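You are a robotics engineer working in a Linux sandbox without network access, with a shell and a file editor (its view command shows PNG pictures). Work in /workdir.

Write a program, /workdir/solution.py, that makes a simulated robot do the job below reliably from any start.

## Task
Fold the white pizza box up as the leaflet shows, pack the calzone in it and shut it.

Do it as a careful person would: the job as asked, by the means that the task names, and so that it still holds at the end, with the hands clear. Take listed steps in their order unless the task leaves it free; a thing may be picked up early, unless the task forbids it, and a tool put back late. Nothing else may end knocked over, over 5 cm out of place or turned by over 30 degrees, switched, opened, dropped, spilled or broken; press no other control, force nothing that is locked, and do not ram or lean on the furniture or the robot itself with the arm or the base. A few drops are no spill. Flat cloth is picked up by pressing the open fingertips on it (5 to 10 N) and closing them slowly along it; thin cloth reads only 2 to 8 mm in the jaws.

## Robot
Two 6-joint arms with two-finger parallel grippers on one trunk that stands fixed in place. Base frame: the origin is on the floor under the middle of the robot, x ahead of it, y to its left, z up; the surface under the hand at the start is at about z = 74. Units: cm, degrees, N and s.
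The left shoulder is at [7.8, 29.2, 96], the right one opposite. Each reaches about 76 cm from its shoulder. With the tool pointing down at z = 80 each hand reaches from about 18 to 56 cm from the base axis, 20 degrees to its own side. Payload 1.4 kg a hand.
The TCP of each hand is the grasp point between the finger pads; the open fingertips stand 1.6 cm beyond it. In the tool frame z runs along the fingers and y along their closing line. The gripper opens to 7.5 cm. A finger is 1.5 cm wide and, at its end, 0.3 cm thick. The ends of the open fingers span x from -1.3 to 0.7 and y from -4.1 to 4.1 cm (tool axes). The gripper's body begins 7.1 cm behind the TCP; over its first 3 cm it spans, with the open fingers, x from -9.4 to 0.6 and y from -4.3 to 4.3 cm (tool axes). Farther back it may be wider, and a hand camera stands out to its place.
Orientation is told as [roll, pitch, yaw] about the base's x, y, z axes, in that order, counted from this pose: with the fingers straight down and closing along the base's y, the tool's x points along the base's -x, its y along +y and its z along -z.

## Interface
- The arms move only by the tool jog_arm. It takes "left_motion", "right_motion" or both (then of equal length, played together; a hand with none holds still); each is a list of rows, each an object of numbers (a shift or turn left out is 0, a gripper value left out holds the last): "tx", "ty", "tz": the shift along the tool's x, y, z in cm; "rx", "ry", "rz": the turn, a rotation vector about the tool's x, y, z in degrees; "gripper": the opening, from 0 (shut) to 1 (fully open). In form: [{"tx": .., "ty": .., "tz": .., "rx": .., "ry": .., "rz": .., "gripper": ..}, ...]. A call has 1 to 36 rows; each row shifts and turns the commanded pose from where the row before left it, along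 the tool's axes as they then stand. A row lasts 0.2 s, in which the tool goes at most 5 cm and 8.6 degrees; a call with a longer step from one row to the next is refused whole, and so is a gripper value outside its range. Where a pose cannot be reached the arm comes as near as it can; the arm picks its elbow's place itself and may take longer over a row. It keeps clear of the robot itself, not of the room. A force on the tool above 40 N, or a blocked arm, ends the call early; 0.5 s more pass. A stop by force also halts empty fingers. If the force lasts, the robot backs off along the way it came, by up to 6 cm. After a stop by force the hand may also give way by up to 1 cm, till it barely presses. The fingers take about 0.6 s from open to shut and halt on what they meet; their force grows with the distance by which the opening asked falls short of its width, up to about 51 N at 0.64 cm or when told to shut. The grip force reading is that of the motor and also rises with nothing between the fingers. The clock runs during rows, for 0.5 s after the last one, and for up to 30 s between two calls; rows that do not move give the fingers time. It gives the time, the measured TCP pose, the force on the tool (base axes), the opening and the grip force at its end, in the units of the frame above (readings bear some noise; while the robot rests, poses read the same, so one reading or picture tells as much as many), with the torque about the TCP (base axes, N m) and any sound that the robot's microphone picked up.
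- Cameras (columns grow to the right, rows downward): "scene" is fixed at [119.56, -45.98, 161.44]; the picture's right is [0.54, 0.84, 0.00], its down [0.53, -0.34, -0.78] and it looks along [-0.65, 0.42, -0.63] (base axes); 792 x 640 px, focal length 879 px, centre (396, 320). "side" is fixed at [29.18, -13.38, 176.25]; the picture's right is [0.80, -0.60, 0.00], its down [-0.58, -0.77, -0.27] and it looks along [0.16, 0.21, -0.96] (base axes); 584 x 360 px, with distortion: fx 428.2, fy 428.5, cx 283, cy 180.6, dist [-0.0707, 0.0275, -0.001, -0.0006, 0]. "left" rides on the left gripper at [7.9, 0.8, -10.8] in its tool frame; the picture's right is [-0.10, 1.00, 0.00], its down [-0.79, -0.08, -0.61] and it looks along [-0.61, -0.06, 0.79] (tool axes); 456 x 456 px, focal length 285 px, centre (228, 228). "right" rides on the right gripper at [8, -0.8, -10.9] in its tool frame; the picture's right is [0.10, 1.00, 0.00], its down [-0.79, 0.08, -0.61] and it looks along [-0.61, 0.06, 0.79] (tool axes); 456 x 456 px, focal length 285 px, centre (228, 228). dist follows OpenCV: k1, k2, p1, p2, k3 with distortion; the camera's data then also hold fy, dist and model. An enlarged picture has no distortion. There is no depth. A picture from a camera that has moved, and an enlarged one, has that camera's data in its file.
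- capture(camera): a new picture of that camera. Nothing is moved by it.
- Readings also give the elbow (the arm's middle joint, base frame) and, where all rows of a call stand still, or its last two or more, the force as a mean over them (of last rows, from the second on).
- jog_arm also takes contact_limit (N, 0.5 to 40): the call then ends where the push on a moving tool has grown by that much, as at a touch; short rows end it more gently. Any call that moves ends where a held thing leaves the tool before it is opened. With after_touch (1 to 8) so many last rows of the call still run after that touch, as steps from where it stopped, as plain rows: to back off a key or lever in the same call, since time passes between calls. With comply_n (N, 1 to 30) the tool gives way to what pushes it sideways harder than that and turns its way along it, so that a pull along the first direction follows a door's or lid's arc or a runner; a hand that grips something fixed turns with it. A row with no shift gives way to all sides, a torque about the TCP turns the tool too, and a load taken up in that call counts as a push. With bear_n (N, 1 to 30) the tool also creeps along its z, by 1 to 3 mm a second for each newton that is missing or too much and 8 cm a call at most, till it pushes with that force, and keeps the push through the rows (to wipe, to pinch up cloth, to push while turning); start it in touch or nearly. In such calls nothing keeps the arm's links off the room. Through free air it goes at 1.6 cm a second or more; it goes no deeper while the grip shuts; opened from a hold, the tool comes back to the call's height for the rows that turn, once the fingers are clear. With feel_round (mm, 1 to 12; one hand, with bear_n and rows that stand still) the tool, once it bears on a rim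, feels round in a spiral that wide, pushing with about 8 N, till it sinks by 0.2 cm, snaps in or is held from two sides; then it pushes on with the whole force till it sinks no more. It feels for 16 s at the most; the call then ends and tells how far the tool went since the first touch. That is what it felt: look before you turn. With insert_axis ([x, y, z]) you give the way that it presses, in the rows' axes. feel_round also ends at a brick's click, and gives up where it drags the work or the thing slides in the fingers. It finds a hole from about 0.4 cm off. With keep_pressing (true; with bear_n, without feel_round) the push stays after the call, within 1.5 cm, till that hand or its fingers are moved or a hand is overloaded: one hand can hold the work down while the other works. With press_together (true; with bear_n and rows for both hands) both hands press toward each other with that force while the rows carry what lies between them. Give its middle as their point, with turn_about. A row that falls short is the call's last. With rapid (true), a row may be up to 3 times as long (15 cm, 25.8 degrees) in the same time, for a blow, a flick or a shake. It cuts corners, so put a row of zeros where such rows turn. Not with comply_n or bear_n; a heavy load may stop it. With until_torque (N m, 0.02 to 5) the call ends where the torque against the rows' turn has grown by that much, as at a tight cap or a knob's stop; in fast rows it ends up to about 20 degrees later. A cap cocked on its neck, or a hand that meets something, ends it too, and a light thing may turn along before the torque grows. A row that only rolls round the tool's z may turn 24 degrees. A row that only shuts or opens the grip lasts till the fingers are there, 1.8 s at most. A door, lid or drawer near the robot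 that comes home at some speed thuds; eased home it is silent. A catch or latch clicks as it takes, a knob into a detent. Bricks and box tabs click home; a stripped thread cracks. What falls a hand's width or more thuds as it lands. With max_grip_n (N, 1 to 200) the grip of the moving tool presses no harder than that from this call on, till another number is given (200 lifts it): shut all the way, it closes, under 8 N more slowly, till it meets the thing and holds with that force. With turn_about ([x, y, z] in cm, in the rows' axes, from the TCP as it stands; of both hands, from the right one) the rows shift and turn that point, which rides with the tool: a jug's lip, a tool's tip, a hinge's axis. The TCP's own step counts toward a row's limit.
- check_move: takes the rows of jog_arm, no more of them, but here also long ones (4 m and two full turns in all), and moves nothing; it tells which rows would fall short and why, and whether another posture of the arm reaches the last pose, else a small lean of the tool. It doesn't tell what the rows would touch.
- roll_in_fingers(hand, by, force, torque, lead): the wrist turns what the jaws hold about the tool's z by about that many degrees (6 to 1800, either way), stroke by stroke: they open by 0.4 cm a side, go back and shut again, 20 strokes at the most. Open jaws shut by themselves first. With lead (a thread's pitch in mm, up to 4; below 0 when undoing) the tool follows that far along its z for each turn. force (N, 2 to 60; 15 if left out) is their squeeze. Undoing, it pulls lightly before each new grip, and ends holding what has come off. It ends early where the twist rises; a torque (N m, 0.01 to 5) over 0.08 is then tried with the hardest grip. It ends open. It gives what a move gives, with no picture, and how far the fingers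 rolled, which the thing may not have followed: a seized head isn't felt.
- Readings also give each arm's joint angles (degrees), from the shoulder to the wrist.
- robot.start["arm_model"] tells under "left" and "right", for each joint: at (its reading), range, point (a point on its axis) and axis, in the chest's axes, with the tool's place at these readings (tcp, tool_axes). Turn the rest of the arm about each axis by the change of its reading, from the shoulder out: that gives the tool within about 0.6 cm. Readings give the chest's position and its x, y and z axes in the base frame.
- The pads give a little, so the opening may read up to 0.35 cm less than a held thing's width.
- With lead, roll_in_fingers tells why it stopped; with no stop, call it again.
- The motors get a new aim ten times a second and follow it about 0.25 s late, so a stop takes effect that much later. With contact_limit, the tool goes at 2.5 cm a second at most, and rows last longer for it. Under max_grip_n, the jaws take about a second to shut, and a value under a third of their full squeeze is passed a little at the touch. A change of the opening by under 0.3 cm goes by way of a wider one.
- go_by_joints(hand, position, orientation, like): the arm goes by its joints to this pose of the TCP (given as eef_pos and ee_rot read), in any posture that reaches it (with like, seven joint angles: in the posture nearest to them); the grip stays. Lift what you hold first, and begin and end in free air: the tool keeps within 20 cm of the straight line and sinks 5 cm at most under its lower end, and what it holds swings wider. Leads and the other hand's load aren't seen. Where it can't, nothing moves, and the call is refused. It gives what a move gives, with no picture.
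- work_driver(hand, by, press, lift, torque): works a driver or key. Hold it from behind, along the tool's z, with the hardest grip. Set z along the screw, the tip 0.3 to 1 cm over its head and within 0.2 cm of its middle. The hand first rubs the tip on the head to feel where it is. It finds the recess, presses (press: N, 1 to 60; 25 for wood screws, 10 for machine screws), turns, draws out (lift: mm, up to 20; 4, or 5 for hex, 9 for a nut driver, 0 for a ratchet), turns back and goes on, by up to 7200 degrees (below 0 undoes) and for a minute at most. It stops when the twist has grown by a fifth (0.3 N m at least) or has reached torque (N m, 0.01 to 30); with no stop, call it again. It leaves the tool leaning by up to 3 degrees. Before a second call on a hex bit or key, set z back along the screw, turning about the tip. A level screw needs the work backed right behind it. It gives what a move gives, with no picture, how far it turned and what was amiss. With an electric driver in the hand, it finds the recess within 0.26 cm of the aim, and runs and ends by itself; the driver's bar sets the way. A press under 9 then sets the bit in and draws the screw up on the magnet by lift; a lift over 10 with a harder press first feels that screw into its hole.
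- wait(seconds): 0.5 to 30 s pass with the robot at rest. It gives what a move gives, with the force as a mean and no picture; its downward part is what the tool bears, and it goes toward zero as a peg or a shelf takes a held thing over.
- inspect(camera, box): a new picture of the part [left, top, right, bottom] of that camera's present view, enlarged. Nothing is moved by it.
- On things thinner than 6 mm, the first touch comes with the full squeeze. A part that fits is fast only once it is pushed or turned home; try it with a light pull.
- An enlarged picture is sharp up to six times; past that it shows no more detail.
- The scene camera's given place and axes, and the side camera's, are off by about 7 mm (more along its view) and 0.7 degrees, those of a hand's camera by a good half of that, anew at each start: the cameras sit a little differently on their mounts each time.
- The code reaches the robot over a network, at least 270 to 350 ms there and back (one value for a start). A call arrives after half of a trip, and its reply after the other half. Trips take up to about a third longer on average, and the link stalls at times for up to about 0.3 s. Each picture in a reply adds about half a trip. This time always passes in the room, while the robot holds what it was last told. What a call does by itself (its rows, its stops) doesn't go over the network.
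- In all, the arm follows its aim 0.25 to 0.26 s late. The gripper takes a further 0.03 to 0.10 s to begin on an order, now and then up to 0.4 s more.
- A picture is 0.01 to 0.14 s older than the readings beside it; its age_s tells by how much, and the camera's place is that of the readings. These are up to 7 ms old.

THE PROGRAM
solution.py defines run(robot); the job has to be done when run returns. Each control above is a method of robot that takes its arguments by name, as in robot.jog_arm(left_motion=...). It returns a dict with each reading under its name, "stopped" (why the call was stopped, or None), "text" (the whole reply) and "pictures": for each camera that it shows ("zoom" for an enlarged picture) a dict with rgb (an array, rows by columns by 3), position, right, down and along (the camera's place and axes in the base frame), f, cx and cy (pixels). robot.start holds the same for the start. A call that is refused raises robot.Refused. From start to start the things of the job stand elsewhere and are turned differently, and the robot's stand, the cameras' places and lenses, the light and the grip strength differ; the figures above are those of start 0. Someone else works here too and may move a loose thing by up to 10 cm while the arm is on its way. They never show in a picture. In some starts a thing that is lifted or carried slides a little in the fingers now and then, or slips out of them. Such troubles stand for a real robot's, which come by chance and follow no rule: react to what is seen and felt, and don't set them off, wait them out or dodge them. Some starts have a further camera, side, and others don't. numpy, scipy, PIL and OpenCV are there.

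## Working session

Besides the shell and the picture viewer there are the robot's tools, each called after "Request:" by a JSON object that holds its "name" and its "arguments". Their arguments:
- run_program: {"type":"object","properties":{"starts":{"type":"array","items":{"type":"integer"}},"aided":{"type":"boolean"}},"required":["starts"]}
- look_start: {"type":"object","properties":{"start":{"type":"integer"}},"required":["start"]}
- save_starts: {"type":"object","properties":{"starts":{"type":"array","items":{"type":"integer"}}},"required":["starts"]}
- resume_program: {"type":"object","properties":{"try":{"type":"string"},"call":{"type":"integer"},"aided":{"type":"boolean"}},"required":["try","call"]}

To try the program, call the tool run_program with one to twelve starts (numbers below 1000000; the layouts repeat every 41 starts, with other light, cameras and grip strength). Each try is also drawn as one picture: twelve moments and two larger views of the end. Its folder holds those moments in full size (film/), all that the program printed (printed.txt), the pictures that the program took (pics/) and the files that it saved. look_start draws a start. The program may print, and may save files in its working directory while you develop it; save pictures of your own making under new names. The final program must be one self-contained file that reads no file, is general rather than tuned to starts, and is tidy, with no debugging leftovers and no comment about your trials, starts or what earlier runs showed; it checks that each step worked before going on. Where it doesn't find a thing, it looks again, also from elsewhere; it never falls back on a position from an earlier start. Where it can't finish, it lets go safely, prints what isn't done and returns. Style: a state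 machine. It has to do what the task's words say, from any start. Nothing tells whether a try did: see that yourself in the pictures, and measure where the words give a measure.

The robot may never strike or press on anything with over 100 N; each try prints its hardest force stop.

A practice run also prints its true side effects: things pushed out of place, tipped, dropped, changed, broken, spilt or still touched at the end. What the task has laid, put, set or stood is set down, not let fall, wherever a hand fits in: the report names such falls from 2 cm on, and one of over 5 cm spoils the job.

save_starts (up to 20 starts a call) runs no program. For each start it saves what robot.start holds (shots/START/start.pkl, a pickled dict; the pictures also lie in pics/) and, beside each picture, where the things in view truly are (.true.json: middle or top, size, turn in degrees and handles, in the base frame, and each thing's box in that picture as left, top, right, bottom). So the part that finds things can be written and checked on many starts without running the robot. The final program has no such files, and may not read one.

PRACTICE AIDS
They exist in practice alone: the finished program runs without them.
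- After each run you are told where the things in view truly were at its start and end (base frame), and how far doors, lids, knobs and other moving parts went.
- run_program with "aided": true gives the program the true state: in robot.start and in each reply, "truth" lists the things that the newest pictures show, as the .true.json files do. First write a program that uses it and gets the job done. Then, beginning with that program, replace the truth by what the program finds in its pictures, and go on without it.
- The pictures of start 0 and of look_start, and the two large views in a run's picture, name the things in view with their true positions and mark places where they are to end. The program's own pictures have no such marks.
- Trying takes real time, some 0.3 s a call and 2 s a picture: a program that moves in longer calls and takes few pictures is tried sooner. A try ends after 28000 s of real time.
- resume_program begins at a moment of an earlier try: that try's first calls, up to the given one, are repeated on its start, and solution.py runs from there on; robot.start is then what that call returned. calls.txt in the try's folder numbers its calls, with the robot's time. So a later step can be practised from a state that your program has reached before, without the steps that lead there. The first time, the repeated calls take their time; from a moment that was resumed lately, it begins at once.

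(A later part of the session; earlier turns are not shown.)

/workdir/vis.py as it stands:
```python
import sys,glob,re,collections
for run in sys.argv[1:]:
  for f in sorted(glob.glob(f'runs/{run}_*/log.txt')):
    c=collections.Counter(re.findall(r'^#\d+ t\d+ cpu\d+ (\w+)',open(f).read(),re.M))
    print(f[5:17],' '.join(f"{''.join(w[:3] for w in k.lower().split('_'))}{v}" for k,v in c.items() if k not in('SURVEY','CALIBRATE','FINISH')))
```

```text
truly, parts that move: white pizza box back wall turns from 90 (shut) to 0 (open) degrees: -0 at the start, -0.4 to 90.5 on the way, 87.8 at the end; white pizza box left back ear turns from 90 (shut) to 0 (open) degrees: 0 at the start, -64 to 152.1 on the way, 89.5 at the end; white pizza box right back ear turns from 90 (shut) to 0 (open) degrees: 0 at the start, -74.9 to 152.4 on the way, 89.5 at the end; white pizza box lid turns from 90 (shut) to 0 (open) degrees: 0 at the start, -2.3 to 94.3 on the way, 94.3 at the end; white pizza box left side turns from 90 (shut) to 0 (open) degrees: 0 at the start, 0 to 156.5 on the way, 89.6 at the end; white pizza box left lid wing turns from 90 (shut) to 0 (open) degrees: 0 at the start, 0 to 164.7 on the way, 93 at the end; white pizza box right side turns from 90 (shut) to 0 (open) degrees: 0 at the start, 0 to 159.8 on the way, 91.2 at the end; white pizza box right lid wing turns from 90 (shut) to 0 (open) degrees: 0 at the start, 0 to 160.1 on the way, 95.6 at the end

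start 339: the program ran to its end; ended at 1710 s after 863 calls; force stops 1, the hardest at 40 N; side effects: none; picture: runs/113_start339/film.png
truly, at the start (base frame, cm): white pizza box middle [48.7, 18.7, 74.1], turned -17.0 degrees; calzone middle [59.5, -19.1, 76.7], turned 72.0 degrees; white pizza box inside top [48.7, 18.8, 74.3], turned -17.0 degrees; white pizza box left side middle [37.8, 21.9, 74.1], turned to 0.0 degrees (shut 90.0, open 0.0); white pizza box left back ear middle [41.2, 33.2, 74.1], turned to 0.0 degrees (shut 90.0, open 0.0); white pizza box left front ear middle [34.5, 10.6, 74.1], turned to -0.0 degrees (shut 90.0, open 0.0); white pizza box back wall middle [52.1, 30.0, 74.1], turned to -0.0 degrees (shut 90.0, open 0.0); white pizza box front wall middle [45.3, 7.3, 74.1], turned to -0.0 degrees (shut 90.0, open 0.0); white pizza box left lid wing middle [45.6, 44.1, 74.1], turned to 0.0 degrees (shut 90.0, open 0.0); white pizza box wall top middle [44.5, 4.5, 74.1], turned to -0.0 degrees (shut 90.0, open 0.0); white pizza box right side middle [59.5, 15.4, 74.1], turned to 0.0 degrees (shut 90.0, open 0.0); white pizza box lid middle [55.3, 40.8, 74.1], turned to 0.0 degrees (shut 90.0, open 0.0); white pizza box inner wall middle [43.6, 1.6, 74.1], turned to -0.0 degrees (shut 90.0, open 0.0); white pizza box right back ear middle [62.9, 26.7, 74.1], turned to 0.0 degrees (shut 90.0, open 0.0); white pizza box right front ear middle [56.2, 4.2, 74.1], turned to -0.0 degrees (shut 90.0, open 0.0); white pizza box right lid wing middle [65.3, 38.2, 74.1], turned to 0.0 degrees (shut 90.0, open 0.0)
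truly, at the end (base frame, cm): white pizza box middle [40.8, -3.5, 74.1], turned 20.0 degrees; calzone middle [40.9, -2.7, 75.8], turned -23.0 degrees; white pizza box inside top [40.7, -3.3, 74.3], turned 20.0 degrees; white pizza box wall top middle [43.8, -11.8, 79.5], turned to 88.0 degrees (shut 90.0, open 0.0); white pizza box lid middle [40.6, -2.8, 79.1], turned to 94.4 degrees (shut 90.0, open 0.0); white pizza box inner wall middle [43.7, -11.4, 76.9], turned to 91.3 degrees (shut 90.0, open 0.0); white pizza box lid flap middle [43.6, -11.0, 76.6], turned to 85.4 degrees (shut 90.0, open 0.0); white pizza box front wall middle [44.0, -12.1, 76.8], turned to 89.5 degrees (shut 90.0, open 0.0); white pizza box left front ear middle [38.5, -13.7, 76.8], turned to 89.6 degrees (shut 90.0, open 0.0); white pizza box left lid wing middle [33.1, -5.8, 77.0], turned to 95.3 degrees (shut 90.0, open 0.0); white pizza box left side middle [32.7, -6.4, 76.8], turned to 89.7 degrees (shut 90.0, open 0.0); white pizza box right lid wing middle [48.1, -0.3, 77.0], turned to 98.4 degrees (shut 90.0, open 0.0); white pizza box right side middle [48.9, -0.5, 76.8], turned to 89.7 degrees (shut 90.0, open 0.0); white pizza box back wall middle [37.6, 5.2, 76.8], turned to 87.8 degrees (shut 90.0, open 0.0); white pizza box left back ear middle [32.4, 2.9, 76.8], turned to 89.7 degrees (shut 90.0, open 0.0); white pizza box right back ear middle [43.1, 6.8, 76.8], turned to 89.6 degrees (shut 90.0, open 0.0)
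truly, parts that move: white pizza box left side turns from 90 (shut) to 0 (open) degrees: 0 at the start, 0 to 159.3 on the way, 89.7 at the end; white pizza box left back ear turns from 90 (shut) to 0 (open) degrees: 0 at the start, -73.1 to 157.9 on the way, 89.7 at the end; white pizza box left front ear turns from 90 (shut) to 0 (open) degrees: -0 at the start, -73.2 to 149.7 on the way, 89.6 at the end; white pizza box back wall turns from 90 (shut) to 0 (open) degrees: -0 at the start, -0.9 to 90.5 on the way, 87.8 at the end; white pizza box front wall turns from 90 (shut) to 0 (open) degrees: -0 at the start, -0.3 to 90.6 on the way, 89.5 at the end; white pizza box left lid wing turns from 90 (shut) to 0 (open) degrees: 0 at the start, 0 to 166.2 on the way, 95.3 at the end; white pizza box wall top turns from 90 (shut) to 0 (open) degrees: -0 at the start, -0 to 89.9 on the way, 88 at the end; white pizza box right side turns from 90 (shut) to 0 (open) degrees: 0 at the start, 0 to 143.3 on the way, 89.7 at the end

start 340: the program ran to its end; ended at 1850 s after 967 calls; force stops 0; side effects: none; picture: runs/113_start340/film.png
truly, at the start (base frame, cm): white pizza box middle [33.7, 8.3, 74.1], turned 21.0 degrees; calzone middle [60.5, -4.8, 76.7], turned -93.0 degrees; white pizza box inside top [33.7, 8.4, 74.3], turned 21.0 degrees; white pizza box left front ear middle [27.3, -6.7, 74.1], turned to -0.0 degrees (shut 90.0, open 0.0); white pizza box wall top middle [38.9, -5.6, 74.1], turned to -0.0 degrees (shut 90.0, open 0.0); white pizza box inner wall middle [40.0, -8.3, 74.1], turned to -0.0 degrees (shut 90.0, open 0.0); white pizza box front wall middle [37.9, -2.8, 74.1], turned to -0.0 degrees (shut 90.0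, open 0.0); white pizza box back wall middle [29.5, 19.3, 74.1], turned to -0.0 degrees (shut 90.0, open 0.0); white pizza box left side middle [23.1, 4.3, 74.1], turned to -0.0 degrees (shut 90.0, open 0.0); white pizza box left back ear middle [19.0, 15.3, 74.1], turned to 0.0 degrees (shut 90.0, open 0.0); white pizza box right front ear middle [48.4, 1.3, 74.1], turned to -0.0 degrees (shut 90.0, open 0.0); white pizza box right back ear middle [40.1, 23.3, 74.1], turned to 0.0 degrees (shut 90.0, open 0.0); white pizza box right side middle [44.3, 12.3, 74.1], turned to 0.0 degrees (shut 90.0, open 0.0); white pizza box lid middle [25.6, 29.9, 74.1], turned to 0.0 degrees (shut 90.0, open 0.0); white pizza box left lid wing middle [15.8, 26.6, 74.1], turned to 0.0 degrees (shut 90.0, open 0.0); white pizza box right lid wing middle [35.0, 33.9, 74.1], turned to 0.0 degrees (shut 90.0, open 0.0)
truly, at the end (base frame, cm): white pizza box middle [35.3, 0.1, 74.1], turned 12.0 degrees; calzone middle [35.7, 0.3, 75.8], turned -62.0 degrees; white pizza box inside top [35.3, 0.2, 74.3], turned 12.0 degrees; pizza box leaflet middle [54.4, 37.7, 87.3], turned -47.0 degrees; white pizza box wall top middle [37.2, -8.6, 79.5], turned to 88.5 degrees (shut 90.0, open 0.0); white pizza box left front ear middle [31.6, -9.8, 76.8], turned to 89.6 degrees (shut 90.0, open 0.0); white pizza box back wall middle [33.4, 9.1, 76.8], turned to 87.9 degrees (shut 90.0, open 0.0); white pizza box right back ear middle [39.0, 9.9, 76.7], turned to 89.6 degrees (shut 90.0, open 0.0); white pizza box front wall middle [37.3, -8.9, 76.8], turned to 89.5 degrees (shut 90.0, open 0.0); white pizza box left back ear middle [27.9, 7.5, 76.8], turned to 89.5 degrees (shut 90.0, open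 0.0); white pizza box inner wall middle [37.1, -8.2, 76.9], turned to 90.7 degrees (shut 90.0, open 0.0); white pizza box lid flap middle [37.0, -7.8, 76.6], turned to 85.6 degrees (shut 90.0, open 0.0)
truly, parts that move: white pizza box left front ear turns from 90 (shut) to 0 (open) degrees: -0 at the start, -64.4 to 151.4 on the way, 89.6 at the end; white pizza box wall top turns from 90 (shut) to 0 (open) degrees: -0 at the start, -1 to 89.8 on the way, 88.5 at the end; white pizza box inner wall turns from 90 (shut) to 0 (open) degrees: -0 at the start, -0 to 136.2 on the way, 90.7 at the end; white pizza box front wall turns from 90 (shut) to 0 (open) degrees: -0 at the start, -1.2 to 90.7 on the way, 89.5 at the end; white pizza box back wall turns from 90 (shut) to 0 (open) degrees: -0 at the start, -3.5 to 90.5 on the way, 87.9 at the end; white pizza box left side turns from 90 (shut) to 0 (open) degrees: -0 at the start, -0 to 157.7 on the way, 89.6 at the end; white pizza box left back ear turns from 90 (shut) to 0 (open) degrees: 0 at the start, -68.2 to 143 on the way, 89.5 at the end; white pizza box right front ear turns from 90 (shut) to 0 (open) degrees: -0 at the start, -68.7 to 163.1 on the way, 89.6 at the end

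start 341: the program ran to its end; ended at 1543 s after 778 calls; force stops 0; side effects: none; picture: runs/113_start341/film.png
truly, at the start (base frame, cm): white pizza box middle [24.7, 16.4, 74.1], turned 38.0 degrees; calzone middle [61.5, -6.5, 76.7], turned 107.0 degrees; white pizza box inside top [24.6, 16.6, 74.3], turned 38.0 degrees; white pizza box right side middle [33.6, 23.5, 74.1], turned to 0.0 degrees (shut 90.0, open 0.0); white pizza box right back ear middle [26.3, 32.7, 74.1], turned to 0.0 degrees (shut 90.0, open 0.0); white pizza box inner wall middle [35.8, 2.5, 74.1], turned to -0.0 degrees (shut 90.0, open 0.0); white pizza box left front ear middle [23.2, 0.2, 74.1], turned to -0.0 degrees (shut 90.0, open 0.0); white pizza box wall top middle [33.9, 4.8, 74.1], turned to -0.0 degrees (shut 90.0, open 0.0); white pizza box right front ear middle [40.9, 14.3, 74.1], turned to -0.0 degrees (shut 90.0, open 0.0); white pizza box back wall middle [17.4, 25.7, 74.1], turned to -0.0 degrees (shut 90.0, open 0.0); white pizza box front wall middle [32.1, 7.2, 74.1], turned to -0.0 degrees (shut 90.0, open 0.0); white pizza box left side middle [15.9, 9.4, 74.1], turned to -0.0 degrees (shut 90.0, open 0.0); white pizza box right lid wing middle [18.2, 41.2, 74.1], turned to 0.0 degrees (shut 90.0, open 0.0); white pizza box left back ear middle [8.6, 18.6, 74.1], turned to 0.0 degrees (shut 90.0, open 0.0); white pizza box lid middle [10.4, 34.6, 74.1], turned to 0.0 degrees (shut 90.0, open 0.0); pizza box leaflet middle [54.8, 45.6, 87.3], turned -36.0 degrees
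truly, at the end (base frame, cm): white pizza box middle [36.0, -6.1, 74.1], turned 13.0 degrees; calzone middle [35.7, -6.2, 75.8], turned 35.0 degrees; white pizza box inside top [35.9, -5.9, 74.3], turned 13.0 degrees; pizza box leaflet middle [54.8, 45.6, 87.3], turned -36.0 degrees; white pizza box wall top middle [37.9, -14.7, 79.5], turned to 87.9 degrees (shut 90.0, open 0.0); white pizza box left front ear middle [32.3, -16.0, 76.8], turned to 89.6 degrees (shut 90.0, open 0.0); white pizza box front wall middle [38.0, -15.1, 76.8], turned to 89.5 degrees (shut 90.0, open 0.0); white pizza box inner wall middle [37.8, -14.4, 76.9], turned to 91.3 degrees (shut 90.0, open 0.0); white pizza box lid flap middle [37.7, -13.9, 76.6], turned to 85.4 degrees (shut 90.0, open 0.0); white pizza box right front ear middle [43.4, -13.5, 76.7], turned to 89.6 degrees (shut 90.0, open 0.0); white pizza box left side middle [27.5, -8.0, 76.8], turned to 89.6 degrees (shut 90.0, open 0.0); white pizza box left lid wing middle [28.2, -7.4, 77.0], turned to 97.8 degrees (shut 90.0, open 0.0)
truly, parts that move: white pizza box right side turns from 90 (shut) to 0 (open) degrees: 0 at the start, 0 to 159.8 on the way, 91.1 at the end; white pizza box right back ear turns from 90 (shut) to 0 (open) degrees: 0 at the start, -74.7 to 155 on the way, 89.6 at the end; white pizza box inner wall turns from 90 (shut) to 0 (open) degrees: -0 at the start, -0 to 135.7 on the way, 91.3 at the end; white pizza box left front ear turns from 90 (shut) to 0 (open) degrees: -0 at the start, -39.1 to 158.6 on the way, 89.6 at the end; white pizza box wall top turns from 90 (shut) to 0 (open) degrees: -0 at the start, -0.7 to 90.2 on the way, 87.9 at the end; white pizza box right front ear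 turns from 90 (shut) to 0 (open) degrees: -0 at the start, -74.8 to 151.9 on the way, 89.6 at the end; white pizza box back wall turns from 90 (shut) to 0 (open) degrees: -0 at the start, -0.3 to 90.5 on the way, 87.8 at the end; white pizza box front wall turns from 90 (shut) to 0 (open) degrees: -0 at the start, -0.2 to 90.7 on the way, 89.5 at the end

start 342: the program ran to its end; ended at 1657 s after 842 calls; force stops 1, the hardest at 40 N; side effects: none; picture: runs/113_start342/film.png
truly, at the start (base frame, cm): white pizza box middle [39.2, 1.1, 74.1], turned 45.0 degrees; calzone middle [70.5, -17.0, 76.7], turned 92.0 degrees; white pizza box inside top [39.1, 1.2, 74.3], turned 45.0 degrees; white pizza box right back ear middle [38.8, 17.4, 74.1], turned to 0.0 degrees (shut 90.0, open 0.0); white pizza box back wall middle [30.8, 9.4, 74.1], turned to -0.0 degrees (shut 90.0, open 0.0); white pizza box right lid wing middle [29.7, 24.9, 74.1], turned to 0.0 degrees (shut 90.0, open 0.0); white pizza box lid middle [22.7, 17.4, 74.1], turned to 0.0 degrees (shut 90.0, open 0.0); white pizza box right side middle [47.1, 9.2, 74.1], turned to 0.0 degrees (shut 90.0, open 0.0); white pizza box left back ear middle [22.9, 1.4, 74.1], turned to 0.0 degrees (shut 90.0, open 0.0); white pizza box left lid wing middle [15.3, 10.3, 74.1], turned to 0.0 degrees (shut 90.0, open 0.0); white pizza box left side middle [31.2, -6.9, 74.1], turned to -0.0 degrees (shut 90.0, open 0.0); white pizza box left front ear middle [39.6, -15.2, 74.1], turned to -0.0 degrees (shut 90.0, open 0.0); white pizza box lid flap middle [15.0, 25.0, 74.1], turned to 0.0 degrees (shut 90.0, open 0.0); white pizza box right front ear middle [55.5, 0.9, 74.1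], turned to -0.0 degrees (shut 90.0, open 0.0); white pizza box front wall middle [47.6, -7.2, 74.1], turned to -0.0 degrees (shut 90.0, open 0.0); pizza box leaflet middle [61.1, 36.4, 87.3], turned -58.0 degrees
truly, at the end (base frame, cm): white pizza box middle [53.1, -0.9, 74.1], turned 17.0 degrees; calzone middle [54.2, -1.3, 75.8], turned -13.0 degrees; pizza box leaflet middle [61.1, 36.4, 87.3], turned -58.0 degrees
truly, parts that move: white pizza box right back ear turns from 90 (shut) to 0 (open) degrees: 0 at the start, -76.7 to 150.3 on the way, 89.5 at the end; white pizza box back wall turns from 90 (shut) to 0 (open) degrees: -0 at the start, -1.2 to 90.5 on the way, 87.8 at the end; white pizza box right lid wing turns from 90 (shut) to 0 (open) degrees: 0 at the start, 0 to 159.1 on the way, 94.7 at the end; white pizza box lid turns from 90 (shut) to 0 (open) degrees: 0 at the start, -4.1 to 94.4 on the way, 94.4 at the end; white pizza box right side turns from 90 (shut) to 0 (open) degrees: 0 at the start, 0 to 160.4 on the way, 90.8 at the end; white pizza box left back ear turns from 90 (shut) to 0 (open) degrees: 0 at the start, -71 to 146.6 on the way, 89.5 at the end; white pizza box left lid wing turns from 90 (shut) to 0 (open) degrees: 0 at the start, 0 to 164.3 on the way, 92.9 at the end; white pizza box left side turns from 90 (shut) to 0 (open) degrees: -0 at the start, -0 to 158.6 on the way, 89.6 at the end

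start 347: the program ran to its end; ended at 1695 s after 840 calls; force stops 0; side effects: none; picture: runs/113_start347/film.png
truly, at the start (base frame, cm): white pizza box middle [39.1, 8.4, 74.1], turned 21.0 degrees; calzone middle [57.7, -17.8, 76.7], turned 77.0 degrees; white pizza box inside top [39.0, 8.6, 74.3], turned 21.0 degrees; white pizza box left back ear middle [24.3, 15.3, 74.1], turned to 0.0 degrees (shut 90.0, open 0.0); white pizza box back wall middle [34.8, 19.4, 74.1], turned to -0.0 degrees (shut 90.0, open 0.0); white pizza box left side middle [28.6, 4.3, 74.1], turned to 0.0 degrees (shut 90.0, open 0.0); white pizza box left lid wing middle [21.0, 26.5, 74.1], turned to 0.0 degrees (shut 90.0, open 0.0); white pizza box lid middle [30.7, 30.0, 74.1], turned to 0.0 degrees (shut 90.0, open 0.0); white pizza box right back ear middle [45.3, 23.5, 74.1], turned to 0.0 degrees (shut 90.0, open 0.0); white pizza box right side middle [49.6, 12.6, 74.1], turned to 0.0 degrees (shut 90.0, open 0.0); white pizza box left front ear middle [32.9, -6.6, 74.1], turned to -0.0 degrees (shut 90.0, open 0.0); white pizza box front wall middle [43.4, -2.6, 74.1], turned to -0.0 degrees (shut 90.0, open 0.0); white pizza box wall top middle [44.5, -5.4, 74.1], turned to -0.0 degrees (shut 90.0, open 0.0); white pizza box right lid wing middle [40.1, 34.0, 74.2], turned to 0.0 degrees (shut 90.0, open 0.0); white pizza box inner wall middle [45.6, -8.1, 74.1], turned to -0.0 degrees (shut 90.0, open 0.0); white pizza box right front ear middle [53.9, 1.6, 74.2], turned to 0.0 degrees (shut 90.0, open 0.0)
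truly, at the end (base frame, cm): white pizza box middle [37.2, -8.8, 74.1], turned 22.0 degrees; calzone middle [37.7, -8.4, 75.8], turned 104.0 degrees; white pizza box inside top [37.2, -8.6, 74.3], turned 22.0 degrees; white pizza box left back ear middle [28.6, -2.7, 76.8], turned to 89.5 degrees (shut 90.0, open 0.0); white pizza box back wall middle [33.7, -0.2, 76.8], turned to 87.8 degrees (shut 90.0, open 0.0); white pizza box left lid wing middle [29.8, -11.3, 77.1], turned to 99.8 degrees (shut 90.0, open 0.0); white pizza box left side middle [29.2, -12.0, 76.8], turned to 90.1 degrees (shut 90.0, open 0.0); white pizza box lid middle [37.0, -8.1, 79.1], turned to 94.4 degrees (shut 90.0, open 0.0); white pizza box right back ear middle [39.1, 1.6, 76.7], turned to 89.6 degrees (shut 90.0, open 0.0); white pizza box left front ear middle [35.3, -19.1, 76.8], turned to 89.6 degrees (shut 90.0, open 0.0); white pizza box wall top middle [40.6, -17.0, 79.5], turned to 90.1 degrees (shut 90.0, open 0.0); white pizza box right lid wing middle [44.6, -5.3, 77.0], turned to 92.9 degrees (shut 90.0, open 0.0); white pizza box right side middle [45.2, -5.5, 76.8], turned to 91.2 degrees (shut 90.0, open 0.0); white pizza box lid flap middle [40.3, -16.2, 76.6], turned to 85.4 degrees (shut 90.0, open 0.0); white pizza box inner wall middle [40.5, -16.6, 76.8], turned to 89.1 degrees (shut 90.0, open 0.0); white pizza box front wall middle [40.7, -17.3, 76.8], turned to 89.5 degrees (shut 90.0, open 0.0)
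truly, parts that move: white pizza box left back ear turns from 90 (shut) to 0 (open) degrees: 0 at the start, -48.8 to 151.2 on the way, 89.5 at the end; white pizza box back wall turns from 90 (shut) to 0 (open) degrees: -0 at the start, -0.3 to 90.5 on the way, 87.8 at the end; white pizza box left side turns from 90 (shut) to 0 (open) degrees: 0 at the start, 0 to 151.9 on the way, 90.1 at the end; white pizza box left lid wing turns from 90 (shut) to 0 (open) degrees: 0 at the start, 0 to 167.2 on the way, 99.8 at the end; white pizza box lid turns from 90 (shut) to 0 (open) degrees: 0 at the start, -2.5 to 94.4 on the way, 94.4 at the end; white pizza box right back ear turns from 90 (shut) to 0 (open) degrees: 0 at the start, -76.3 to 156.9 on the way, 89.6 at the end; white pizza box right side turns from 90 (shut) to 0 (open) degrees: 0 at the start, 0 to 160.3 on the way, 91.2 at the end; white pizza box left front ear turns from 90 (shut) to 0 (open) degrees: -0 at the start, -48.8 to 157.6 on the way, 89.6 at the end

start 349: the program ran to its end; ended at 1637 s after 793 calls; force stops 1, the hardest at 40 N; side effects: none; picture: runs/113_start349/film.png
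truly, at the start (base frame, cm): white pizza box middle [44.7, 6.4, 74.1], turned 65.0 degrees; calzone middle [66.9, -17.8, 76.7], turned 153.0 degrees; white pizza box inside top [44.6, 6.5, 74.3], turned 65.0 degrees; white pizza box back wall middle [34.0, 11.4, 74.1], turned to -0.0 degrees (shut 90.0, open 0.0); white pizza box lid middle [23.7, 16.1, 74.1], turned to -0.0 degrees (shut 90.0, open 0.0); white pizza box right back ear middle [38.8, 21.6, 74.1], turned to 0.0 degrees (shut 90.0, open 0.0); white pizza box right lid wing middle [27.7, 25.6, 74.1], turned to 0.0 degrees (shut 90.0, open 0.0); white pizza box left back ear middle [29.3, 1.1, 74.1], turned to 0.0 degrees (shut 90.0, open 0.0); white pizza box left lid wing middle [19.1, 6.9, 74.1], turned to 0.0 degrees (shut 90.0, open 0.0); white pizza box lid flap middle [13.9, 20.6, 74.1], turned to 0.0 degrees (shut 90.0, open 0.0); white pizza box right side middle [49.4, 16.7, 74.1], turned to -0.0 degrees (shut 90.0, open 0.0); white pizza box left side middle [40.0, -3.8, 74.1], turned to 0.0 degrees (shut 90.0, open 0.0); white pizza box front wall middle [55.5, 1.5, 74.1], turned to -0.0 degrees (shut 90.0, open 0.0); white pizza box right front ear middle [60.1, 11.8, 74.1], turned to -0.0 degrees (shut 90.0, open 0.0); white pizza box left front ear middle [50.7, -8.7, 74.1], turned to -0.0 degrees (shut 90.0, open 0.0); white pizza box wall top middle [58.2, 0.3, 74.1], turned to -0.0 degrees (shut 90.0, open 0.0)
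truly, at the end (base frame, cm): white pizza box middle [47.5, -3.3, 74.1], turned 27.0 degrees; calzone middle [48.1, -2.9, 75.8], turned -179.0 degrees; white pizza box inside top [47.5, -3.1, 74.3], turned 27.0 degrees; white pizza box wall top middle [51.6, -11.1, 79.5], turned to 83.8 degrees (shut 90.0, open 0.0); white pizza box left front ear middle [46.5, -13.7, 76.8], turned to 89.6 degrees (shut 90.0, open 0.0); white pizza box inner wall middle [51.4, -10.8, 76.9], turned to 95.4 degrees (shut 90.0, open 0.0); white pizza box front wall middle [51.7, -11.4, 76.8], turned to 89.5 degrees (shut 90.0, open 0.0); white pizza box lid flap middle [51.2, -10.4, 76.6], turned to 85.4 degrees (shut 90.0, open 0.0); white pizza box lid middle [47.2, -2.6, 79.1], turned to 94.4 degrees (shut 90.0, open 0.0); white pizza box left side middle [39.9, -7.2, 76.8], turned to 90.3 degrees (shut 90.0, open 0.0); white pizza box left lid wing middle [40.3, -6.5, 77.0], turned to 97.9 degrees (shut 90.0, open 0.0); white pizza box right front ear middle [56.6, -8.5, 76.7], turned to 89.6 degrees (shut 90.0, open 0.0); white pizza box right lid wing middle [54.6, 0.8, 77.0], turned to 92.5 degrees (shut 90.0, open 0.0); white pizza box right side middle [55.2, 0.7, 76.8], turned to 91.0 degrees (shut 90.0, open 0.0); white pizza box left back ear middle [38.4, 2.0, 76.8], turned to 89.5 degrees (shut 90.0, open 0.0); white pizza box back wall middle [43.3, 5.0, 76.8], turned to 87.8 degrees (shut 90.0, open 0.0)
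truly, parts that move: white pizza box back wall turns from 90 (shut) to 0 (open) degrees: -0 at the start, -2.6 to 90.5 on the way, 87.8 at the end; white pizza box lid turns from 90 (shut) to 0 (open) degrees: -0 at the start, -4 to 94.4 on the way, 94.4 at the end; white pizza box right back ear turns from 90 (shut) to 0 (open) degrees: 0 at the start, -71.6 to 146.7 on the way, 89.5 at the end; white pizza box right lid wing turns from 90 (shut) to 0 (open) degrees: 0 at the start, 0 to 157.8 on the way, 92.5 at the end; white pizza box left back ear turns from 90 (shut) to 0 (open) degrees: 0 at the start, -70.1 to 156.7 on the way, 89.5 at the end; white pizza box left lid wing turns from 90 (shut) to 0 (open) degrees: 0 at the start, 0 to 163.9 on the way, 97.9 at the end; white pizza box lid flap turns from 90 (shut) to 0 (open) degrees: 0 at the start, 0 to 126.7 on the way, 85.4 at the end; white pizza box right side turns from 90 (shut) to 0 (open) degrees: -0 at the start, -0 to 158.8 on the way, 91 at the end
```

```bash
cd /workdir; for r in runs/113_*; do echo "== $r $(tail -2 $r/log.txt | tr '\n' ' ' | cut -c1-140)"; grep -E 'Trouble|BAD|!!|drag|Not done|Traceback' $r/log.txt | grep -v "heard: *click\|heard: a click\|heard.*click" | cut -c1-190; done; python3 vis.py 113 2>&1 | cut -c1-200
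```

```text
== runs/113_start262 The box is folded, the calzone is in it and the lid is shut. END t1808 cpu109 calls 909 pics 301 
  !! 57 ['stopped in row 14 (left hand): the held thing left the tool; the commanded pose is now the measured one']
  !! 59 ["left hand out of reach, approached as far as the arm can: row 1 (row 1: the arm can't take that pose from this posture; short by 0.0 cm and 5.0 degrees)"]
Trouble while creasing the inner wall: the left hand was stopped: out of reach
Trouble while raising the side walls: the arms do not reach there
  !! 596 ['stopped in row 2 (right hand): the held thing left the tool; the commanded pose is now the measured one']
   look 5v Elf-18 Ellw-8 Elbe-13 BAD box(30.7 -12.4 11.7) bw=88 l=94 lf=85 lbe=90 rbe=90
   look 5v Elf-18 Ellw-8 Elbe-14 BAD box(30.7 -12.6 11.9) bw=88
== runs/113_start329 The box is folded, the calzone is in it and the lid is shut. END t1726 cpu92 calls 849 pics 280 
   look 6v err(-0.1 0.3 -0.4) Ebw+4 El-7 Elf-20 Ellw-10 Elbe-9 Erlw-4 Erbe-9 BAD box(43.6 1.8 32.4) wt=84 iw=95 bw=88 l=94 lf=85 lbe=90 rbe=90
   look 4v El-6 Elf-20 Ellw-10 Elbe-11 Erlw-4 Erbe-11 BAD box(43.7 1.7 32.8) bw=88
   aim 1v err(0.4 0.1 -0.2) Ebw+4 El-6 Elf-20 Ellw-10 Elbe-11 Erlw-4 Erbe-11 BAD l c0.3 z(0.1 -0.3 -0.9) d(0.4 -0.0 -0.2)
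   look 4v Ellw-10 Elbe-13 Erlw-4 Erbe-11 BAD box(43.8 1.5 32.5) bw=88
   look 5v Elf-5 Ellw-13 Elbe-13 Erlw-4 Erbe-12 BAD box(43.7 1.6 32.8) bw=88
== runs/113_start330 The box is folded, the calzone is in it and the lid is shut. END t1611 cpu67 calls 819 pics 311 
  !! 38 ['the right forearm leant on something, up to 12 N']
  !! 40 ['the right forearm leant on something, up to 6 N']
  !! 416 ['stopped in row 2 (right hand): the held thing left the tool; the commanded pose is now the measured one']
  !! 419 ['stopped in row 1 (right hand): the held thing left the tool; the commanded pose is now the measured one']
  !! 652 ['stopped in row 4 (right hand): the held thing left the tool; the commanded pose is now the measured one']
  !! 669 ['stopped in row 5 (right hand): the held thing left the tool; the commanded pose is now the measured one']
  !! 686 ['stopped in row 3 (right hand): the held thing left the tool; the commanded pose is now the measured one']
  !! 703 ['stopped in row 4 (right hand): the held thing left the tool; the commanded pose is now the measured one']
  !! 720 ['stopped in row 4 (right hand): the held thing left the tool; the commanded pose is now the measured one']
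  !! 737 ['stopped in row 4 (right hand): the held thing left the tool; the commanded pose is now the measured one']
   look 4v Elf-14 Ellw-4 Erlw-6 Erbe-15 BAD box(41.0 -10.6 6.6) bw=88 l=94 lf=85 rbe=90
   look 4v Elf-14 Ellw-4 Elbe-15 Erlw-6 Erbe-15 BAD box(41.0 -10.6 6.5) bw=88
== runs/113_start333 The box is folded, the calzone is in it and the lid is shut. END t1532 cpu63 calls 764 pics 246 
  !! 493 ['stopped in row 2 (right hand): the held thing left the tool; the commanded pose is now the measured one']
   look 4v Elf-14 Ellw-10 Erlw-4 Erbe-14 BAD box(40.2 -12.0 18.3) bw=88 l=94 lf=85
   look 4v Elf-13 Ellw-10 Elbe-18 Erlw-4 Erbe-14 BAD box(40.1 -11.9 18.2) bw=88
== runs/113_start334 The box is folded, the calzone is in it and the lid is shut. END t1625 cpu72 calls 806 pics 252 
Trouble while folding the ears in: an ear has jammed
  !! 503 ['stopped in row 1 (right hand): the held thing left the tool; the commanded pose is now the measured one']
   look 4v Elf-12 Ellw-7 Elbe-14 Erlw-6 BAD box(36.9 0.1 14.3) bw=88 l=94 lf=86
   look 4v Elf-12 Ellw-7 Elbe-14 Erlw-10 BAD box(37.0 0.0 14.4) bw=88
== runs/113_start335 The box is folded, the calzone is in it and the lid is shut. END t1534 cpu69 calls 737 pics 250 
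  !! 358 ["right hand out of reach, approached as far as the arm can: row 1 (row 1: the arm can't take that pose from this posture; short by 0.0 cm and 3.0 degrees)"]
Trouble while setting the side walls upright: the right hand was stopped: out of reach
  !! 510 ["left hand out of reach, approached as far as the arm can: row 1 (row 1: the arm can't take that pose from this posture; short by 0.0 cm and 6.0 degrees)"]
Trouble while folding the wings of the lid: the left hand was stopped: out of reach
   look 5v err(-0.1 0.4 0.3) Ebw+6 El-6 Elf-14 Erlw-6 Erbe-8 BAD box(34.5 -1.2 6.0) bw=88 l=94 lf=86
   look 5v Elf-14 Elbe-4 Erlw-11 Erbe-8 BAD box(34.6 -1.6 6.2) bw=88
== runs/113_start339 The box is folded, the calzone is in it and the lid is shut. END t1709 cpu101 calls 863 pics 299 
  !! 77 ['stopped in row 5 (left hand): the force on the tool passed its limit at 40 N (the readings are from after the stop); the commanded pose is now the measured one']
Trouble while raising the side walls: a hand was stopped while sliding
   look 7v Ebw+8 El-12 Ellw-5 Erlw-8 BAD box(41.0 -3.5 20.2) bw=88 l=94 lf=86 lbe=90
   aim 1v err(-0.2 0.2 1.9) Ebw+9 El-13 Ellw-5 Erlw-8 BAD r c0.0 z(0.0 -0.0 -1.0) d(-0.2 0.2 0.0)
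   look 7v Ellw-5 Elbe-95 Erlw-8 Erbe+20 BAD box(40.9 -3.4 20.1) bw=88
   look 7v El+6 Ellw-5 Elbe-95 Erlw-8 Erbe+20 BAD box(40.9 -3.4 19.9) bw=88
== runs/113_start340 The box is folded, the calzone is in it and the lid is shut. END t1848 cpu83 calls 967 pics 330 
  !! 100 ["left hand out of reach, approached as far as the arm can: row 1 (row 1: the arm can't take that pose from this posture; short by 0.0 cm and 3.0 degrees)"]
Trouble while raising the side walls: the left hand was stopped: out of reach
Trouble while folding the ears in: an ear has jammed
Trouble while folding the ears in: an ear has jammed
Trouble while folding the ears in: the serving board is in the way
   drag [ 63.23 -17.27  86.25]
Trouble while folding the ears in: an ear has jammed
   look 4v Elf-11 Elbe-13 Erbe-16 BAD box(35.4 0.2 12.3) bw=88 l=94 lf=86 lbe=90 rbe=90
   drag [61.15 -5.45 86.25]
   drag [61.15 -5.45 86.25]
   look 36v Elf-11 Elbe-14 Erlw-5 Erbe-17 BAD box(35.4 0.1 12.4) bw=88
== runs/113_start341 The box is folded, the calzone is in it and the lid is shut. END t1541 cpu65 calls 778 pics 249 
  !! 23 ["left hand out of reach, approached as far as the arm can: row 32 (row 32: the arm would meet the robot's body; short by 0.3 cm and 2.0 degrees)"]
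   look 5v El-5 Elf-14 Ellw-8 Elbe-11 BAD box(35.9 -6.1 12.9) bw=88 l=94 lf=85 lbe=90 rbe=90
   look 4v El-5 Elf-14 Ellw-8 Elbe-12 BAD box(36.0 -6.2 12.8) bw=88
== runs/113_start342 The box is folded, the calzone is in it and the lid is shut. END t1654 cpu84 calls 842 pics 303 
  !! 426 ['stopped in row 2 (right hand): the held thing left the tool; the commanded pose is now the measured one']
  !! 429 ['stopped in row 1 (right hand): the held thing left the tool; the commanded pose is now the measured one']
  !! 467 ["left hand out of reach, approached as far as the arm can: row 1 (row 1: the arm can't take that pose from this posture; short by 0.0 cm and 4.0 degrees)"]
Trouble while folding the flap of the lid: the left hand was stopped: out of reach
  !! 520 ['stopped in row 1 (left hand): the force on the tool passed its limit at 40 N (the readings are from after the stop); the commanded pose is now the measured one']
Trouble while folding the wings of the lid: the left hand was stopped: stopped in row 1 (left hand): the force on the tool passed its limit at 40 N (the readings are from after the stop); th
  !! 699 ['stopped in row 5 (right hand): the held thing left the tool; the commanded pose is now the measured one']
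  !! 716 ['stopped in row 5 (right hand): the held thing left the tool; the commanded pose is now the measured one']
  !! 733 ['stopped in row 8 (right hand): the held thing left the tool; the commanded pose is now the measured one']
  !! 751 ['stopped in row 5 (right hand): the held thing left the tool; the commanded pose is now the measured one']
   look 6v Elf-12 Ellw-4 Elbe-12 Erlw-8 BAD box(53.0 -0.8 17.5) bw=88 l=94 lf=85
   look 4v Elf-12 Ellw-5 Elbe-12 Erlw-10 Erbe-13 BAD box(53.0 -0.9 17.4) bw=88
== runs/113_start347 The box is folded, the calzone is in it and the lid is shut. END t1694 cpu82 calls 840 pics 277 
Trouble while folding the ears in: an ear has jammed
   look 5v err(-0.4 0.7 0.1) Ebw+5 El-8 Elf-26 Ellw-10 BAD box(37.0 -8.1 22.4) bw=88 l=94 lf=85 rbe=90
   aim 1v err(-0.5 0.9 0.4) Ebw+5 El-8 Elf-26 Ellw-10 BAD r c0.0 z(0.0 -0.0 -1.0) d(-0.1 0.2 0.1)
   look 7v El+4 Ellw-12 BAD box(37.4 -8.7 22.1) bw=88
   look 7v El-4 Ellw-12 Elbe-5 Erbe-6 BAD box(37.2 -8.7 22.3) bw=88
== runs/113_start349 The box is folded, the calzone is in it and the lid is shut. END t1636 cpu87 calls 793 pics 260 
  !! 74 ['stopped in row 5 (right hand): the force on the tool passed its limit at 40 N (the readings are from after the stop); the commanded pose is now the measured one']
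Trouble while creasing the inner wall: a hand was stopped while sliding
  !! 181 ['right hand out of reach, approached as far as the arm can: row 14 (row 14: the arm would meet the other arm; short by 0.4 cm and 1.0 degrees)']
   look 4v Elbe+40 BAD box(41.1 14.8 48.8) ls=95 lfe=-38 lbe=-40
Trouble while raising the side walls: the right hand was stopped: out of reach
  !! 427 ["left hand out of reach, approached as far as the arm can: row 1 (row 1: the arm can't take that pose from this posture; short by 0.0 cm and 5.0 degrees)"]
Trouble while setting the side walls upright: the left hand was stopped: out of reach
  !! 488 ['stopped in row 1 (right hand): the held thing left the tool; the commanded pose is now the measured one']
   look 5v Elf-10 Ellw-10 Elbe-10 Erbe-10 BAD box(47.4 -3.1 27.3) bw=88
113_start262 crefro4 rec2 raisid10 folear5 squsid3 raifro2 rolfro2 folfla4 folwin9 railid2 pac2 shulid2 prelid1 retboa1
113_start329 crefro3 raisid7 folear5 squsid2 raifro2 rolfro2 folfla3 folwin8 railid2 pac2 shulid2 prelid3 retboa2
113_start330 crefro3 raisid6 folear5 squsid2 raifro2 rolfro2 folfla4 folwin9 railid2 pac8 shulid2 prelid1 retboa1
113_start333 crefro4 raisid7 folear6 squsid3 raifro2 rolfro2 folfla3 folwin5 railid2 pac2 shulid2 prelid1 retboa1
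113_start334 crefro3 raisid7 folear7 rec1 squsid2 raifro2 rolfro2 folfla4 folwin7 railid2 pac2 shulid2 prelid1 retboa1
113_start335 crefro3 raisid7 folear5 squsid3 rec2 raifro2 rolfro2 folfla3 folwin7 railid2 pac2 shulid2 prelid1 retboa1
113_start339 crefro4 raisid8 rec1 folear5 squsid2 raifro2 rolfro2 folfla3 folwin5 railid2 pac2 shulid2 prelid2 retboa1
113_start340 crefro3 raisid7 rec4 folear9 movboa2 squsid3 raifro2 rolfro2 folfla3 folwin7 railid2 pac2 shulid2 prelid1 retboa3
113_start341 crefro4 raisid7 folear5 squsid2 raifro2 rolfro2 folfla4 folwin8 railid2 pac2 shulid2 prelid1 retboa1
113_start342 crefro4 raisid7 folear5 squsid2 raifro2 rolfro2 folfla3 rec2 folwin9 railid2 pac6 shulid2 prelid1 retboa1
113_start347 crefro3 raisid8 folear6 rec1 squsid3 raifro2 rolfro2 folfla4 folwin8 railid2 pac2 shulid2 prelid2 retboa1
113_start349 crefro4 rec3 raisid7 folear5 squsid2 raifro2 rolfro2 folfla3 folwin6 railid2 pac2 shulid2 prelid1 retboa1
```

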